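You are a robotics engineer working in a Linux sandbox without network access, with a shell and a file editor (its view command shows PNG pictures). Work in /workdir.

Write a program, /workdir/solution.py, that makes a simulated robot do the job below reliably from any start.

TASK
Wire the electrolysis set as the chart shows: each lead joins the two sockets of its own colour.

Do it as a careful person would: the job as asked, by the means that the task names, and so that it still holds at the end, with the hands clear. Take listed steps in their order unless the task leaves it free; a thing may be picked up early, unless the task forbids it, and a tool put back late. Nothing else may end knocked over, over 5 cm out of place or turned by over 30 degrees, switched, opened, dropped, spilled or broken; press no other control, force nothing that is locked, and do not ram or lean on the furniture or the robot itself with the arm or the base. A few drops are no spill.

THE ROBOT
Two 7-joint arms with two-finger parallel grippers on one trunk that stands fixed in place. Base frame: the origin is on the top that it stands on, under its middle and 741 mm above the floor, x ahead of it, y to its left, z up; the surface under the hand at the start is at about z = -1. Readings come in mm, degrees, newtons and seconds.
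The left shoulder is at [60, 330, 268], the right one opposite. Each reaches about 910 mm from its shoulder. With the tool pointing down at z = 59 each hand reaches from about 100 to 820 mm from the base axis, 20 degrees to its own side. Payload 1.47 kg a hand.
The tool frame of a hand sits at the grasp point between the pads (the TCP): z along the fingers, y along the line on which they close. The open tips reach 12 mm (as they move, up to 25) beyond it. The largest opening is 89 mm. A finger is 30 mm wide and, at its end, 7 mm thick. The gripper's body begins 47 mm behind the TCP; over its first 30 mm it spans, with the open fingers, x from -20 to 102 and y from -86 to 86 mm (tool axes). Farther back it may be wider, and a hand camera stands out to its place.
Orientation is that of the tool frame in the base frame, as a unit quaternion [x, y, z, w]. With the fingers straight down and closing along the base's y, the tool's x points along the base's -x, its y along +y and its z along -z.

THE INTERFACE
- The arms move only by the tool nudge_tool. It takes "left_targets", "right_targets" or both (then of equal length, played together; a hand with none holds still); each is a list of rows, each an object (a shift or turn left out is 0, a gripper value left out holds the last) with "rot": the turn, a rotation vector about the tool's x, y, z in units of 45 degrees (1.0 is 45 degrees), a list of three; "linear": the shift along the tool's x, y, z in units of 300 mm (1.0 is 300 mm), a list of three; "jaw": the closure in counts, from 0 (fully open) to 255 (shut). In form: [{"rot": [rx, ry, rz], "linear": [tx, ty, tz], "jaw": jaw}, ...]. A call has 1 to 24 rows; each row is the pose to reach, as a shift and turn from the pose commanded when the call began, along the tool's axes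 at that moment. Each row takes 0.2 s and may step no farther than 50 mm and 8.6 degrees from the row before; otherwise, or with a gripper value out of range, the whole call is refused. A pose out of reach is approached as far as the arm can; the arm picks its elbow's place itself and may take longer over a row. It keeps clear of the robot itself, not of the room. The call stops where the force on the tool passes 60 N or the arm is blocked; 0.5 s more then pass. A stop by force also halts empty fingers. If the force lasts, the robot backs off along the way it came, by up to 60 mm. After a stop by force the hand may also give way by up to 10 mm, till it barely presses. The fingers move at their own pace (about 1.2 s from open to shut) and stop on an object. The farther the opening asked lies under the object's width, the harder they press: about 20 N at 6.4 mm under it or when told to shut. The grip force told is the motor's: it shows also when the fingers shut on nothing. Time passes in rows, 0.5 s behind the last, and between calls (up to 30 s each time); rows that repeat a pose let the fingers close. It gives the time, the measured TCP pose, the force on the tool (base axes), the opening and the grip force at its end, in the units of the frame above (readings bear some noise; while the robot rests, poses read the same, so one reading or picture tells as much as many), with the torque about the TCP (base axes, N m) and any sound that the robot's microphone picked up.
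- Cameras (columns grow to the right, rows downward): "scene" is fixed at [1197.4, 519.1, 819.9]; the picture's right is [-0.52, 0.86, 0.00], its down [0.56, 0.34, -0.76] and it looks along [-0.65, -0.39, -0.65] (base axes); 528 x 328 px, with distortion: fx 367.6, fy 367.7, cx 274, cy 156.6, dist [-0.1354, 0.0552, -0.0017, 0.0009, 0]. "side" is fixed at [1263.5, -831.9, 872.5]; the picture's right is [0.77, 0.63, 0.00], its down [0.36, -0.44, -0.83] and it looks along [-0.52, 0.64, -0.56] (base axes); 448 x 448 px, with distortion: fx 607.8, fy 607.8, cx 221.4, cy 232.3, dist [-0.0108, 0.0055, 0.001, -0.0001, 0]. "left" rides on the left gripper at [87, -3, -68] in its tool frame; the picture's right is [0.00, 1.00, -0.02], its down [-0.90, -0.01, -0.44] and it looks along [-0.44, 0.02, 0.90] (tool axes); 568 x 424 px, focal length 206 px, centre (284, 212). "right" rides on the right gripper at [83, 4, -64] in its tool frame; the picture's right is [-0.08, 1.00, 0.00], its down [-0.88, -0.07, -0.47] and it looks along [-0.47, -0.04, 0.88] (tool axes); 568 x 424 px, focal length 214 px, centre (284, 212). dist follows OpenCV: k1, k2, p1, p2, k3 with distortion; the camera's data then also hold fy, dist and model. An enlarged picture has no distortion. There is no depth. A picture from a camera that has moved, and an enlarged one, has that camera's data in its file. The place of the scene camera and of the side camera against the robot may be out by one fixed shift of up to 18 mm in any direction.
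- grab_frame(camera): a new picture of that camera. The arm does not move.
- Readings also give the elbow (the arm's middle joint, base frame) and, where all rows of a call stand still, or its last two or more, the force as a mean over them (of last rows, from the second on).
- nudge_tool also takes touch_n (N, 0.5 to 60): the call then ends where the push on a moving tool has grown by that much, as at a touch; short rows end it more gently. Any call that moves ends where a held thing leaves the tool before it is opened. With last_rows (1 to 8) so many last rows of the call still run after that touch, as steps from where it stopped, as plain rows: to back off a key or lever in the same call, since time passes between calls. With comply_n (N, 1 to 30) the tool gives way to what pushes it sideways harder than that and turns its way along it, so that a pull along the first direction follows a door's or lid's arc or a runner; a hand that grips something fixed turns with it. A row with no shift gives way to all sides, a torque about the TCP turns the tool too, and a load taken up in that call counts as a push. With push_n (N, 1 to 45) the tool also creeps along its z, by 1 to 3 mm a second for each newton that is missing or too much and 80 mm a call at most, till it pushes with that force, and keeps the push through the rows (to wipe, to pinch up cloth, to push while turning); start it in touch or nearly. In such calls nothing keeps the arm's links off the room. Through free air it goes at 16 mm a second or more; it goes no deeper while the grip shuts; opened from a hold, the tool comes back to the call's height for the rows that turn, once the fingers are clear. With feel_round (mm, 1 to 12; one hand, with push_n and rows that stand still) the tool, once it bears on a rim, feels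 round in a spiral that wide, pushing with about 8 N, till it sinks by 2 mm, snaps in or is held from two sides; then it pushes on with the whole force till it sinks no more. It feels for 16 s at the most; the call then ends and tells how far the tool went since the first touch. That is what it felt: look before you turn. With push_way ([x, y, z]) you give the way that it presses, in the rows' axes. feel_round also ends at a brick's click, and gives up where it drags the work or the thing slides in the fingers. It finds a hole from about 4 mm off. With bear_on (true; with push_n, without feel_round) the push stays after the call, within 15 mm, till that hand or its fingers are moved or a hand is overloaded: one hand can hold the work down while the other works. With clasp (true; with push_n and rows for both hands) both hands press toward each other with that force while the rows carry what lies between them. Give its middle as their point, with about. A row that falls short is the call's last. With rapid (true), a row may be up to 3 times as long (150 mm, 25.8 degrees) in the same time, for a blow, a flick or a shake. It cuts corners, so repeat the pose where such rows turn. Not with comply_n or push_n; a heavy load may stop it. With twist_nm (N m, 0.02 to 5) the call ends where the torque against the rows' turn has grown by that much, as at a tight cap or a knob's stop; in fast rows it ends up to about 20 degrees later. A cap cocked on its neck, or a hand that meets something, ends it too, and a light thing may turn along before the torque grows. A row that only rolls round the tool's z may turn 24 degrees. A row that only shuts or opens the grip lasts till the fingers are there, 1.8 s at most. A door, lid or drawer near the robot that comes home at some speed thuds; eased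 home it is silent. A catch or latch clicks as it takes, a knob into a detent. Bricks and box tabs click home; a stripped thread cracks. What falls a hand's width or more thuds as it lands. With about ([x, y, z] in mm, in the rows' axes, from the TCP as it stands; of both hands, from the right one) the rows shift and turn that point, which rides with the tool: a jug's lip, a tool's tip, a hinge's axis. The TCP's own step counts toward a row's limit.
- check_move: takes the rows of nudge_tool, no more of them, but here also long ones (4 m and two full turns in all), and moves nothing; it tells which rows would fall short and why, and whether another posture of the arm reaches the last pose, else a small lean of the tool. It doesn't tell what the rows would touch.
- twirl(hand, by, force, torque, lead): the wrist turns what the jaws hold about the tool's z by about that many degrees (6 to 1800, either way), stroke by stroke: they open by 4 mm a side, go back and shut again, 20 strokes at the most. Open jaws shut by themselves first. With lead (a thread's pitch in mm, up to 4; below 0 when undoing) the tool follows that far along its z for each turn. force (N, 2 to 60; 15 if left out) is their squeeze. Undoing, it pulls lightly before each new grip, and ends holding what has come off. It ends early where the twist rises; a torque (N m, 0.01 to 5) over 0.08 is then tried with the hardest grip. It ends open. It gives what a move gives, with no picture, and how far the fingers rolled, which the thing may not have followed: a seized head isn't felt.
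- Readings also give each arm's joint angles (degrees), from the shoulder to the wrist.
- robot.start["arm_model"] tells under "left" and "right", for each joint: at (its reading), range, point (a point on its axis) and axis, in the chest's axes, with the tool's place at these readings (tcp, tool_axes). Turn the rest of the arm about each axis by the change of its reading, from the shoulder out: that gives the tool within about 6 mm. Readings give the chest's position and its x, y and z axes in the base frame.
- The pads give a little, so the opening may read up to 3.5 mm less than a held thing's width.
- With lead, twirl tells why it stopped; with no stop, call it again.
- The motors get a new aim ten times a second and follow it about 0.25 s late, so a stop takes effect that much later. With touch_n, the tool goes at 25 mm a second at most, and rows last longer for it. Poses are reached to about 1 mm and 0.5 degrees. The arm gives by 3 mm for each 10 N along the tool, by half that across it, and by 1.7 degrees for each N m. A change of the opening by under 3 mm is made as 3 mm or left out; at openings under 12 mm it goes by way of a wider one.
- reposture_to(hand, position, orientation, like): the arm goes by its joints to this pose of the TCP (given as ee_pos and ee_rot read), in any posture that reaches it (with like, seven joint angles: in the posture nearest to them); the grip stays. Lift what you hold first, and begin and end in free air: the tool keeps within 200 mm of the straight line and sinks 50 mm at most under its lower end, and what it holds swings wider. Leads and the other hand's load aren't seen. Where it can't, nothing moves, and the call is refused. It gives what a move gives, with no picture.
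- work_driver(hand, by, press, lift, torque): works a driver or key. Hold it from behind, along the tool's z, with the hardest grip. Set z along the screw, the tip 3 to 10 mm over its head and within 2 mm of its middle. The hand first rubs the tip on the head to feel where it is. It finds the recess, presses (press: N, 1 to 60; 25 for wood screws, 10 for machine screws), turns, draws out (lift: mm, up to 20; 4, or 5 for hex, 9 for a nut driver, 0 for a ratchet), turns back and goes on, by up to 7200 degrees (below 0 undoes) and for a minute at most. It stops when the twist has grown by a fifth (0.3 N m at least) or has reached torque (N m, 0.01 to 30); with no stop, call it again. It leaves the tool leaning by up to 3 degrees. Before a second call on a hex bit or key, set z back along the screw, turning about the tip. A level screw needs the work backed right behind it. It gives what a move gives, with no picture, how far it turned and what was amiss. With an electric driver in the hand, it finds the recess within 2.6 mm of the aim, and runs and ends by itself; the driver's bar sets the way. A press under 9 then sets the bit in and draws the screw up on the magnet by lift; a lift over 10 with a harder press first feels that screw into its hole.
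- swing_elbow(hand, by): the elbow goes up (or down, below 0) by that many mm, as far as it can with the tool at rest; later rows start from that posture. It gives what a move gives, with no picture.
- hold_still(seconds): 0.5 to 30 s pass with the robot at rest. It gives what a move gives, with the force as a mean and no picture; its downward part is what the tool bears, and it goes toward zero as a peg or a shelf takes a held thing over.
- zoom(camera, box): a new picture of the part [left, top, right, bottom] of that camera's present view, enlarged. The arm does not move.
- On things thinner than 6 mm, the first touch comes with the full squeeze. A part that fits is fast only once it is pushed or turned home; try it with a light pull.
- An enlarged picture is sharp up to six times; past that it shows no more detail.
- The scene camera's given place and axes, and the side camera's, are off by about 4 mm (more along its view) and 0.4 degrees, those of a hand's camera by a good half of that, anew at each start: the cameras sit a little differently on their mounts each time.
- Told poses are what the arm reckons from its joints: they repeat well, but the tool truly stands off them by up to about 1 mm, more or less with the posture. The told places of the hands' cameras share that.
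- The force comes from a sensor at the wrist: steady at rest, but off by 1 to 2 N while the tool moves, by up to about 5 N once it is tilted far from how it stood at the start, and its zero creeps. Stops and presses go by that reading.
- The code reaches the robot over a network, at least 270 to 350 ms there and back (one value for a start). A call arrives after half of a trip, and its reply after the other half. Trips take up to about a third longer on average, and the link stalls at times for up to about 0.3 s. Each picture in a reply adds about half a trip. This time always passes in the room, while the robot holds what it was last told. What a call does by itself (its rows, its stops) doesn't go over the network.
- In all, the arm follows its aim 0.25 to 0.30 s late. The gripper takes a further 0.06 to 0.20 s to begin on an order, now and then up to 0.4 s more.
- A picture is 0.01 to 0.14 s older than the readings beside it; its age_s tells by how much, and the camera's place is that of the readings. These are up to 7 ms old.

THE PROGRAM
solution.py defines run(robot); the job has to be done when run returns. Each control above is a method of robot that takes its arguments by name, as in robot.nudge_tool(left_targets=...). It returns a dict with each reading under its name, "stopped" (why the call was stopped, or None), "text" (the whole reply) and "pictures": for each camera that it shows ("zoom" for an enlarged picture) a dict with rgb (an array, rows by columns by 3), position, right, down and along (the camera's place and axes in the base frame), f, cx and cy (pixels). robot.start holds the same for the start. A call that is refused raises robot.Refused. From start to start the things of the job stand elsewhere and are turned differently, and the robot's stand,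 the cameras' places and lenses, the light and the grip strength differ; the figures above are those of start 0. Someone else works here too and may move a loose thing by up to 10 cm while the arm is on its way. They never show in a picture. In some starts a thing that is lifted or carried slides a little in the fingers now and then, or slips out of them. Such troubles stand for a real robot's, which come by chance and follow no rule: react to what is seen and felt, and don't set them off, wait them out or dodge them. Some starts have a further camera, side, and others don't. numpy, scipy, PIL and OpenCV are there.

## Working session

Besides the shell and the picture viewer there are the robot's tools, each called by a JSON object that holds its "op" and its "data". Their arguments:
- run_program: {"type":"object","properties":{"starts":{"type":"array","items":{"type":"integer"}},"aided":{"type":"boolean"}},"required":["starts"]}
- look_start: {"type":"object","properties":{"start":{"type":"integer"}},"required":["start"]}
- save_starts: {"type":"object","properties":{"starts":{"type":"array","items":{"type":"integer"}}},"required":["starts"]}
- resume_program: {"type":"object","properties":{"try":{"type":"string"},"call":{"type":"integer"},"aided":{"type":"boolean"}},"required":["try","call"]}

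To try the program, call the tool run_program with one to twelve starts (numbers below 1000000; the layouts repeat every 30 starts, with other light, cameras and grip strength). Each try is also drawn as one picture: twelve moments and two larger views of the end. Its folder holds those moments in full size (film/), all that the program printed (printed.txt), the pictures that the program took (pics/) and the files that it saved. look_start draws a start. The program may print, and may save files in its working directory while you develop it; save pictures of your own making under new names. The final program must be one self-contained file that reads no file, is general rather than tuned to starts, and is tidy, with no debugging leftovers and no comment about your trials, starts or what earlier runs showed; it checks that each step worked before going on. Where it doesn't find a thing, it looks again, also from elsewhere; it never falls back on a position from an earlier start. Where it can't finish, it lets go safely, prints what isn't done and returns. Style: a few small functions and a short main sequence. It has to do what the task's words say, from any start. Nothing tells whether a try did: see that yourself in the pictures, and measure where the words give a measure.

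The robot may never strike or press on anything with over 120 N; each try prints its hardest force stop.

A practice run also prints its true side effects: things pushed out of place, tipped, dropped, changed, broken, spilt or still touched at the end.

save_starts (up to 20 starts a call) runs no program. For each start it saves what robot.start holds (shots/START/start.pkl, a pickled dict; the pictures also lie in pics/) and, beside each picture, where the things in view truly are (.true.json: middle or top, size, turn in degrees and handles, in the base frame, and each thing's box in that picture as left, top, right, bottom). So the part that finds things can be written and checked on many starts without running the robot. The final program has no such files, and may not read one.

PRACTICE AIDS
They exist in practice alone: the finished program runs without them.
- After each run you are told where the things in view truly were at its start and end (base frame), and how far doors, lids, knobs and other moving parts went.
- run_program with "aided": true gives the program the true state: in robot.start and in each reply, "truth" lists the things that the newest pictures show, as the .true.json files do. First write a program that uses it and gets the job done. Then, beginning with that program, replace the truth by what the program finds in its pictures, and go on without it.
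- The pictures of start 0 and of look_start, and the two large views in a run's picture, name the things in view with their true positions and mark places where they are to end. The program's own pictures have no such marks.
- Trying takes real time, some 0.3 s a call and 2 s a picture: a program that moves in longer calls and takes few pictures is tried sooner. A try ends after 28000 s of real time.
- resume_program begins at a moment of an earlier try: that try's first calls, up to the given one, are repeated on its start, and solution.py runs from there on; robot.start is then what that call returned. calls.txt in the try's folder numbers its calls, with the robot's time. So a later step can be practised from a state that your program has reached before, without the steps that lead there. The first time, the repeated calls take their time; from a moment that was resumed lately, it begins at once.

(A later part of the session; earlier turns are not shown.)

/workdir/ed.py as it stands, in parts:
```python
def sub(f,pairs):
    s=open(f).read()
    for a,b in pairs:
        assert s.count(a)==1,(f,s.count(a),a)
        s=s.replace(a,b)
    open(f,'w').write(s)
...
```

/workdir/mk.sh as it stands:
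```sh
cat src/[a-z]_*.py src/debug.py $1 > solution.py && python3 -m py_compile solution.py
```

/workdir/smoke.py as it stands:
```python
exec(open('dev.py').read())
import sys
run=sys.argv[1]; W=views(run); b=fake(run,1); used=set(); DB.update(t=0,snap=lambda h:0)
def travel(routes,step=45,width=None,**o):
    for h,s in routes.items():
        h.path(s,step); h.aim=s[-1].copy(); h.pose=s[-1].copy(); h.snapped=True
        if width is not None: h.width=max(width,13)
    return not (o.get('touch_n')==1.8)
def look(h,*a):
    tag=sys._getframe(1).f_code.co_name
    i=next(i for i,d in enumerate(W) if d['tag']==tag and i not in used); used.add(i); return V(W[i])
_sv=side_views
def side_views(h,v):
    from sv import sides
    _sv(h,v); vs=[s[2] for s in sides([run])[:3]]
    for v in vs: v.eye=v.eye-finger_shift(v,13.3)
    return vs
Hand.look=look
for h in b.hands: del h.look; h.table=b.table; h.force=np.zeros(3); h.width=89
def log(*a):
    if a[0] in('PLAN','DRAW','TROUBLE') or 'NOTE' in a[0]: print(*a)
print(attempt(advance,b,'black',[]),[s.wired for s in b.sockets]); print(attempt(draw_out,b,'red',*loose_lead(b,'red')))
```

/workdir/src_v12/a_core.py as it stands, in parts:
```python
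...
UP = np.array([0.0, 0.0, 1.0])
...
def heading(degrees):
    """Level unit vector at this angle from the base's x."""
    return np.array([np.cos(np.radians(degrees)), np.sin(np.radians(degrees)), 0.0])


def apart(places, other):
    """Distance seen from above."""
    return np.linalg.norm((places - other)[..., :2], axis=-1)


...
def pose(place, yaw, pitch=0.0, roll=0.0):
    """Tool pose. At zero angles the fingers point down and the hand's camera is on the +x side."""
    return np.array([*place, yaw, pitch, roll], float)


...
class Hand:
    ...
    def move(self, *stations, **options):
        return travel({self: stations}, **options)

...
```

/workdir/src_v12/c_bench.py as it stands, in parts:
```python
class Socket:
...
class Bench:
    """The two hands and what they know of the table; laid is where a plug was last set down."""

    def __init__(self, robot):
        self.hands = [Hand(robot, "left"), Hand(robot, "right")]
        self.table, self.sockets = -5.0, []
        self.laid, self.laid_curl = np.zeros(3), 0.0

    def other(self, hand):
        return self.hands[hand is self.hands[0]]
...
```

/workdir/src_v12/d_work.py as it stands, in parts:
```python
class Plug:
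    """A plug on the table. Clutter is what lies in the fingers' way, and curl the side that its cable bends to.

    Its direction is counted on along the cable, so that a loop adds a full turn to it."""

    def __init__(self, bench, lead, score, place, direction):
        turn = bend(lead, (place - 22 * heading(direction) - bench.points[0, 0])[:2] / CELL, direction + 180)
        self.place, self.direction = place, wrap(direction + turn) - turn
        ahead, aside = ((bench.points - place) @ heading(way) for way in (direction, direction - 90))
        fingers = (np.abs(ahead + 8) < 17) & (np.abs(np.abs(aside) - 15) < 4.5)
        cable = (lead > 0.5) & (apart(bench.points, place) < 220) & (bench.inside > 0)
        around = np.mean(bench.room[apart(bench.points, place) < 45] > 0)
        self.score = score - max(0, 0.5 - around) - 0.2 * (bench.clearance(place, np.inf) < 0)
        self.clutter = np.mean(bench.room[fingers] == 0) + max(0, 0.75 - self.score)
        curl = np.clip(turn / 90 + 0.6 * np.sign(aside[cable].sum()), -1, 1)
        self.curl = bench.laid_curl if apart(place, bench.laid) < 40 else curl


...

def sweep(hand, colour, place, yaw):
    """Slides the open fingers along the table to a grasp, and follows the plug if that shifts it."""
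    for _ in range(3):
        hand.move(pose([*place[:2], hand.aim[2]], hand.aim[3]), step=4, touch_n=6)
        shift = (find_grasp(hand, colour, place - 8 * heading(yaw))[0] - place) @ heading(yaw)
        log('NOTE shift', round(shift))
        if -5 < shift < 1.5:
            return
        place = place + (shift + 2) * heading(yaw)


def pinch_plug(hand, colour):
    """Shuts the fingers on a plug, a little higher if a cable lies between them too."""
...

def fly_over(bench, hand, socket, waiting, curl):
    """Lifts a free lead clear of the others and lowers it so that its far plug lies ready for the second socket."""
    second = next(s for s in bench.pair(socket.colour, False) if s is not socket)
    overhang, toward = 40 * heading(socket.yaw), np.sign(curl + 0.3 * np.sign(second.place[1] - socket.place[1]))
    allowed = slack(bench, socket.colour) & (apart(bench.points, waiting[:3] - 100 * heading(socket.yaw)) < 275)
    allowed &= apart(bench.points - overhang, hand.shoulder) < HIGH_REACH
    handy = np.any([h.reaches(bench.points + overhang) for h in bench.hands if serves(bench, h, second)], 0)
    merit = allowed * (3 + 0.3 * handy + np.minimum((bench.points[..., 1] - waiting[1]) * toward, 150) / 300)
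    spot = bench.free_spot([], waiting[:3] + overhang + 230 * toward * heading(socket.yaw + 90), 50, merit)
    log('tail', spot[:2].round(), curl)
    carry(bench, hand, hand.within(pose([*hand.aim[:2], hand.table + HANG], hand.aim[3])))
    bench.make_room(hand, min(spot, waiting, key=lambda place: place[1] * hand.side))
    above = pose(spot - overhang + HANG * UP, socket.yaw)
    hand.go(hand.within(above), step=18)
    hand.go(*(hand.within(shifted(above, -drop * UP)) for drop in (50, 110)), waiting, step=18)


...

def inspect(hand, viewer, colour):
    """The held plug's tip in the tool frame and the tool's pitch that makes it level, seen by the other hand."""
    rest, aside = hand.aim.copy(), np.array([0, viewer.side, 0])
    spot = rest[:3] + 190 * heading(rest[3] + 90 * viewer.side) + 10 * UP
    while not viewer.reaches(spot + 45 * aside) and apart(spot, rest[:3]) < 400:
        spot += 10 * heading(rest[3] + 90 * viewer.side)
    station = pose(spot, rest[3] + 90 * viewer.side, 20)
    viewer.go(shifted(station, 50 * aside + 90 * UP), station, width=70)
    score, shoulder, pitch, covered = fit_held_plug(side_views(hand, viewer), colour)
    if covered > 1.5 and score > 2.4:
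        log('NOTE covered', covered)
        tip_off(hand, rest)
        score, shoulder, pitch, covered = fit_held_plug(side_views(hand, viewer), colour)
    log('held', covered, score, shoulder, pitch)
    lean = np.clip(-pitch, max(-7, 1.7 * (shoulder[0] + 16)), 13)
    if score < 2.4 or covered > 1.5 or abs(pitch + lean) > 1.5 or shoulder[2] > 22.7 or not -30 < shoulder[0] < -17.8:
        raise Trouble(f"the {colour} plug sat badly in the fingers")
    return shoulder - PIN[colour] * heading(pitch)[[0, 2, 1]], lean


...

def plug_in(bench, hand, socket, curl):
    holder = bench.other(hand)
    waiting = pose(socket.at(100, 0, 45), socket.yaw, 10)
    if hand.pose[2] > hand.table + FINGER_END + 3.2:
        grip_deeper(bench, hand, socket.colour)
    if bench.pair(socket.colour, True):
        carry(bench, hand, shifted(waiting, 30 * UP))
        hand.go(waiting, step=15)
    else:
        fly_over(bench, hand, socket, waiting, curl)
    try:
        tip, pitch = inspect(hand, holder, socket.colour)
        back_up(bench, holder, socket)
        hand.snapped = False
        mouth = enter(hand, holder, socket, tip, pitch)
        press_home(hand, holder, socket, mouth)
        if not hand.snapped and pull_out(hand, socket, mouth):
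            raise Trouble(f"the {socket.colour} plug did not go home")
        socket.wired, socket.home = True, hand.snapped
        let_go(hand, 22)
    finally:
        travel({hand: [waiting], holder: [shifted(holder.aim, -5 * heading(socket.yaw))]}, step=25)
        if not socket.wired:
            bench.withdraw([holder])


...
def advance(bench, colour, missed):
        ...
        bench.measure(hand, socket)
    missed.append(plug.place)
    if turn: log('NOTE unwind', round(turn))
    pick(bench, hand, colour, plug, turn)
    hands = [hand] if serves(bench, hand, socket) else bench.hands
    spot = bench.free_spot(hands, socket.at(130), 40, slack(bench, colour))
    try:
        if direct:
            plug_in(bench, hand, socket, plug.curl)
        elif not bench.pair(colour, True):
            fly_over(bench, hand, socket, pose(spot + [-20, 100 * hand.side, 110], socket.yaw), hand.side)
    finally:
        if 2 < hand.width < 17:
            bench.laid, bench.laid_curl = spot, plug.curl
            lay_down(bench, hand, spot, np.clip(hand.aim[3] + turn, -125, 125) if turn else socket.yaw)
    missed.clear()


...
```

View /workdir/v/g.jpg

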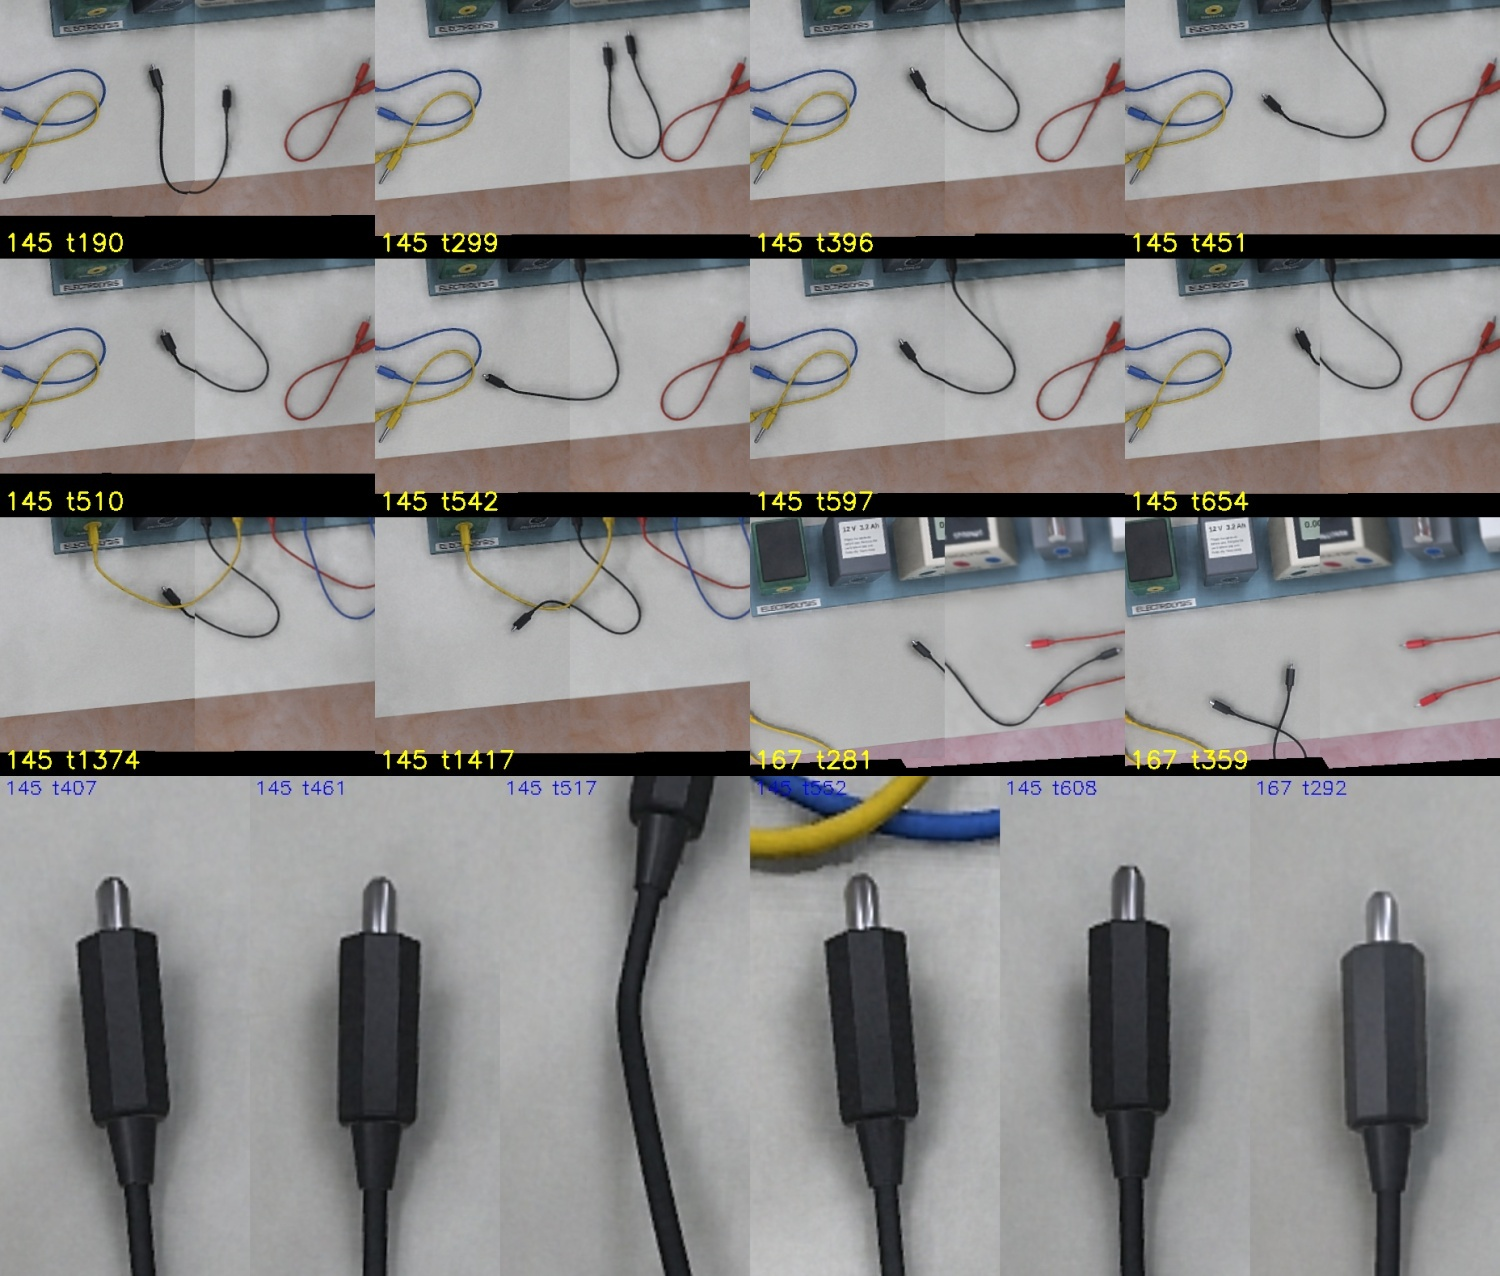

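```bash
cd /workdir && python3 - <<'E'
from ed import *
f='src/d_work.py'
sub(f,[('''    Its direction is counted on along the cable, so that a loop adds a full turn to it."""''',
'''    Its direction is counted on along the cable, so that a loop adds a full turn to it. A cable that has been handled
    may keep a bend that raises the pin; tilt is how far the fingers have to lean for that."""'''),
('''        curl = np.clip(turn / 90 + 0.6 * np.sign(aside[cable].sum()), -1, 1)
        self.curl = bench.laid_curl if apart(place, bench.laid) < 40 else curl
''','''        self.curl, self.tilt = np.clip(turn / 90 + 0.6 * np.sign(aside[cable].sum()), -1, 1), 0
        if bench.laid and apart(place, bench.laid.place) < 45:
            self.curl, self.tilt = bench.laid.curl, bench.laid.tilt
'''),
('''            sweep(hand, colour, place, yaw)
    pinch_plug(hand, colour)
''','''            sweep(hand, colour, place, yaw)
    if plug.tilt and not flip:
        hand.move(pose(hand.aim[:3] + np.radians(plug.tilt) * (30 * heading(yaw) + 12 * UP), hand.aim[3], plug.tilt))
    pinch_plug(hand, colour)
'''),
('def inspect(hand, viewer, colour):','def inspect(hand, viewer, colour, plug):'),
('''    if score < 2.4 or covered > 1.5 or abs(pitch + lean) > 1.5 or shoulder[2] > 22.7 or not -30 < shoulder[0] < -17.8:
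''','''    firm = -30 < shoulder[0] < -17.8 and shoulder[2] + 0.3 * pitch < 22.7
    if score < 2.4 or covered > 1.5 or abs(pitch + lean) > 1.5 or not firm:
        plug.tilt = np.clip(plug.tilt + pitch - 3, 0, 8)
'''),
('def plug_in(bench, hand, socket, curl):','def plug_in(bench, hand, socket, plug):'),
('FINGER_END + 3.2:','FINGER_END + 3.7:'),
('fly_over(bench, hand, socket, waiting, curl)\n    try','fly_over(bench, hand, socket, waiting, plug.curl)\n    try'),
('inspect(hand, holder, socket.colour)','inspect(hand, holder, socket.colour, plug)'),
('plug_in(bench, hand, socket, plug.curl)','plug_in(bench, hand, socket, plug)'),
('''socket.yaw), hand.side)
''','''socket.yaw), hand.side)
            plug.tilt = 5
'''),
('bench.laid, bench.laid_curl = spot, plug.curl','bench.laid, plug.place = plug, spot')])
sub('src/c_bench.py',[('''        self.table, self.sockets = -5.0, []
        self.laid, self.laid_curl = np.zeros(3), 0.0
''','''        self.table, self.sockets, self.laid = -5.0, [], None
'''),('laid is where a plug was last set down','laid is the plug that was last set down')])
E
grep " sockets" runs/043_start145/log.txt; grep -n " 39[3-6]\.[0-9] s" runs/043_start145/calls.txt; grep " socket " runs/043_start145/log.txt | head -2
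```

```text
   49 sockets yel[ 439. -196.] bla[428. -90.] bla[421.   4.] yel[414.  51.] red[409.  98.] blu[405. 145.] blu[396. 238.] red[386. 345.]
180:180 396.4 s nudge_tool
181:181 396.7 s zoom
   66 socket [420.1   5.1  34.2] 5.5 11.21 0 0.83 -0.16
  108 socket [420.    5.1  34.2] 5.61 11.2 0 0.84 -0.19
```

```bash
cd /workdir && cat > /tmp/x_resume.py <<'E'


def _find(self, x):
    row, yaw = [(439,-196),(428,-90),(419,4),(412,51),(407,98),(403,145),(396,238),(386,345)], 5.5
    self.sockets = [Socket(c, np.array([*p, self.table + 42]), yaw) for c, p in zip('yellow black black yellow red blue blue red'.split(), row)]
    for i, s in enumerate(self.sockets): s.wired = s.home = i != 1
    log('sockets', *[f'{s.colour[:3]}{s.place[:2].round()}' for s in self.sockets])
Bench.find_sockets = _find
def review(bench): pass
STEPS = 2
E
sh mk.sh; python3 smoke.py 032_start64 | tail -3; sh mk.sh /tmp/x_resume.py
```

```text
Traceback (most recent call last):
  File "/workdir/smoke.py", line 22, in <module>
    print(attempt(advance,b,'black',[]),[s.wired for s in b.sockets]); print(attempt(draw_out,b,'red',*loose_lead(b,'red')))
          ~~~~~~~^^^^^^^^^^^^^^^^^^^^^^
  File "src/d_work.py", line 541, in attempt
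    return step(*things) in (None, True)
           ~~~~^^^^^^^^^
  File "src/d_work.py", line 507, in advance
    lead, plugs = loose_lead(bench, colour)
                  ~~~~~~~~~~^^^^^^^^^^^^^^^
  File "src/d_work.py", line 30, in loose_lead
    plugs = sorted((Plug(bench, lead, *plug) for plug in found[:6]), key=lambda plug: -plug.score)
  File "src/d_work.py", line 30, in <genexpr>
    plugs = sorted((Plug(bench, lead, *plug) for plug in found[:6]), key=lambda plug: -plug.score)
                    ~~~~^^^^^^^^^^^^^^^^^^^^
  File "src/d_work.py", line 19, in __init__
    if bench.laid and apart(place, bench.laid.place) < 45:
       ^^^^^^^^^^
ValueError: The truth value of an array with more than one element is ambiguous. Use a.any() or a.all()
```

{"op": "resume_program", "data": {"try": "043_start145", "call": 180}}

```text
start 145: the program ran to its end; ended at 615 s after 117 calls; force stops 0; side effects: none; picture: runs/044_start145/film.png
truly, at the start (base frame, mm): red lead middle [482.0, 264.0, -4.0]; red plug middle [561.0, 193.0, -1.0], turned -136.0 degrees; red plug middle [530.0, 167.0, -1.0], turned 39.0 degrees; yellow lead middle [602.0, -240.0, -2.0]; yellow plug middle [664.0, -345.0, -1.0], turned -71.0 degrees; yellow plug middle [667.0, -307.0, -1.0], turned 102.0 degrees; blue lead middle [558.0, -232.0, -4.0]; blue plug middle [584.0, -315.0, -1.0], turned 158.0 degrees; blue plug middle [542.0, -349.0, -1.0], turned -14.0 degrees; black lead middle [486.0, 338.0, -4.0]; black plug middle [513.0, 237.0, -1.0], turned 11.0 degrees; black plug middle [473.0, 233.0, 3.0], turned -96.0 degrees; electrolysis unit middle [366.0, 70.0, 44.0], turned 95.0 degrees; hand electrode middle [351.0, 234.0, 39.0], turned 95.0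 degrees; foot switch middle [392.0, -200.0, 34.0], turned 95.0 degrees; battery block middle [382.0, -94.0, 33.0], turned 95.0 degrees
truly, at the end (base frame, mm): red lead middle [603.0, 166.0, -3.0]; red plug middle [543.0, 242.0, -1.0], turned -163.0 degrees; red plug middle [519.0, 232.0, 0.0], turned -57.0 degrees; yellow lead middle [602.0, -240.0, -2.0]; yellow plug middle [664.0, -345.0, -1.0], turned -71.0 degrees; yellow plug middle [667.0, -307.0, -1.0], turned 102.0 degrees; blue lead middle [558.0, -232.0, -4.0]; blue plug middle [584.0, -315.0, -1.0], turned 158.0 degrees; blue plug middle [542.0, -349.0, -1.0], turned -14.0 degrees; black lead middle [533.0, -26.0, 22.0]; black plug middle [433.0, 6.0, 35.0], turned 93.0 degrees; black plug middle [441.0, -89.0, 35.0], turned 94.0 degrees; battery block middle [379.0, -95.0, 33.0], turned 95.0 degrees; foot switch middle [392.0, -200.0, 34.0], turned 95.0 degrees; wiring chart middle [183.0, 9.0, 122.0], turned 92.0 degrees; electrolysis unit middle [365.0, 70.0, 44.0], turned 95.0 degrees
truly, parts that move: teal mailer left front ear turns from 90 (shut) to 0 (open) degrees: -0 at the start, -0 to -0 on the way, -0 at the end
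Setback: the black plug sat badly in the fingers
Setback: the black plug sat badly in the fingers
All four leads are plugged in.
```

```bash
cd /workdir && python3 sm.py -a '044_*'; grep "held\|pinch" runs/044_start145/log.txt; grep -n "laid" dev.py
```

```text
== 044_start145 3 steps
432 bla r1 (536,-70) gap0 w13 held(-26,16,15) [T: the black plug sat badly in the fingers]
486 bla r1 (579,-106) gap0 w13 held(-28,19,11) [T: the black plug sat badly in the fingers]
543 bla r1 (548,-72) gap0 w13 held(-28,21,3) [landed 0.65] hole(-0.1,-2.8,0.25) P(16mm,17N,S) e(-0.7,0.0)
  450 pinch right [543.2 -64.7  18.   32.   -0.    0.1] gap 0 width 13.3
  464 held 0.0 3.15 [-25.5   0.   16. ] 15
  507 pinch right [585.  -93.4  19.7  52.    8.    0.1] gap 0 width 13.3
  521 held 0.0 3.26 [-27.5   0.   18.8] 11
  563 pinch right [558.6 -63.1  20.3  35.9   8.   -0.3] gap 0 width 13.3
  578 held 0.0 3.19 [-28.2   0.   21.2] 3
20:    b=Bench.__new__(Bench); b.withdraw=lambda *a:0; b.hands=[]; b.laid,b.laid_curl=np.zeros(3),0
```

```bash
cd /workdir && sed -i 's/b.laid,b.laid_curl=np.zeros(3),0/b.laid=None/' dev.py && sed -i 's/max(-7, 1.7/max(-11, 1.7/' src/d_work.py && cat >> /tmp/x_resume.py <<'E'
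_push = push
def push(hand, holder, *a, **k):
    d = _push(hand, holder, *a, **k)
    for cam, box in (('scene', [170, 30, 370, 190]), ('side', [60, 60, 300, 300])):
        with contextlib.suppress(Exception): hand.robot.zoom(camera=cam, box=box)
    return d
E
sh mk.sh; python3 smoke.py 032_start64 | tail -3; sh mk.sh /tmp/x_resume.py
```

```text
True [False, False, True, False, False, False, False, False]
DRAW red left [562.5  228.75  -0.4 ] -83.64128545040438 259.35646900175857 [567.5  418.75  -7.4 ] False
True
```

{"op": "resume_program", "data": {"try": "043_start145", "call": 180}}

```text
start 145: the program ran to its end; ended at 578 s after 103 calls; force stops 0; side effects: none; picture: runs/045_start145/film.png
truly, at the start (base frame, mm): red lead middle [482.0, 264.0, -4.0]; red plug middle [561.0, 193.0, -1.0], turned -136.0 degrees; red plug middle [530.0, 167.0, -1.0], turned 39.0 degrees; yellow lead middle [602.0, -240.0, -2.0]; yellow plug middle [664.0, -345.0, -1.0], turned -71.0 degrees; yellow plug middle [667.0, -307.0, -1.0], turned 102.0 degrees; blue lead middle [558.0, -232.0, -4.0]; blue plug middle [584.0, -315.0, -1.0], turned 158.0 degrees; blue plug middle [542.0, -349.0, -1.0], turned -14.0 degrees; black lead middle [486.0, 338.0, -4.0]; black plug middle [513.0, 237.0, -1.0], turned 11.0 degrees; black plug middle [473.0, 233.0, 3.0], turned -96.0 degrees; electrolysis unit middle [366.0, 70.0, 44.0], turned 95.0 degrees; hand electrode middle [351.0, 234.0, 39.0], turned 95.0 degrees; foot switch middle [392.0, -200.0, 34.0], turned 95.0 degrees; battery block middle [382.0, -94.0, 33.0], turned 95.0 degrees
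truly, at the end (base frame, mm): red lead middle [603.0, 166.0, -3.0]; red plug middle [543.0, 242.0, -1.0], turned -163.0 degrees; red plug middle [519.0, 232.0, 0.0], turned -57.0 degrees; yellow lead middle [602.0, -240.0, -2.0]; yellow plug middle [664.0, -345.0, -1.0], turned -71.0 degrees; yellow plug middle [667.0, -307.0, -1.0], turned 102.0 degrees; blue lead middle [558.0, -232.0, -4.0]; blue plug middle [584.0, -315.0, -1.0], turned 158.0 degrees; blue plug middle [542.0, -349.0, -1.0], turned -14.0 degrees; black lead middle [533.0, -30.0, 23.0]; black plug middle [432.0, 6.0, 35.0], turned 93.0 degrees; black plug middle [440.0, -92.0, 35.0], turned 98.0 degrees; battery block middle [379.0, -96.0, 33.0], turned 93.0 degrees; foot switch middle [392.0, -200.0, 34.0], turned 95.0 degrees; wiring chart middle [183.0, 9.0, 122.0], turned 92.0 degrees; electrolysis unit middle [365.0, 70.0, 44.0], turned 95.0 degrees
truly, parts that move: teal mailer left front ear turns from 90 (shut) to 0 (open) degrees: -0 at the start, -0 to -0 on the way, -0 at the end
Setback: the black plug sat badly in the fingers
All four leads are plugged in.
```

```bash
cd /workdir && python3 sm.py -a '045_*'; ls runs/045_start145/pics | grep png | tail -4; python3 -c "
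import cv2,glob,numpy as np
f=sorted(glob.glob('runs/045_start145/pics/*.png'))[-2:]
cv2.imwrite('v/g.jpg',np.hstack([cv2.resize(cv2.imread(x),(520,440)) for x in f]))"
```

```text
== 045_start145 2 steps
430 bla r1 (535,-71) gap0 w13 held(-25,15,16) [T: the black plug sat badly in the fingers]
483 bla r1 (575,-108) gap0 w13 held(-27,20,2) P(13mm,14N) e(1.5,0.1) [boot 3.2 boot 13.3] P(6mm,23N,S) e(0.9,-2.0)
306_zoom.png
307_zoom.png
323_zoom.png
324_zoom.png
```

View /workdir/v/g.jpg

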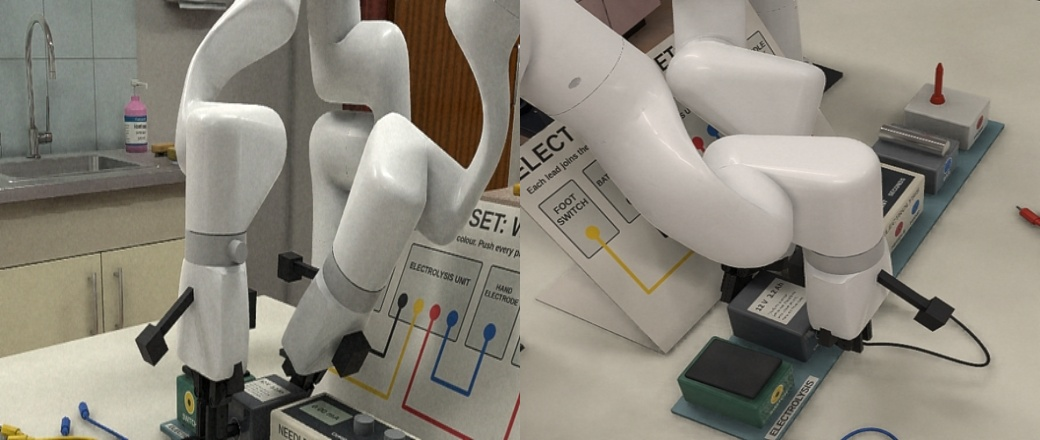

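```bash
cd /workdir && sh mk.sh && cp -r src src_v13 && grep -c "_find" solution.py
```

```text
0
```

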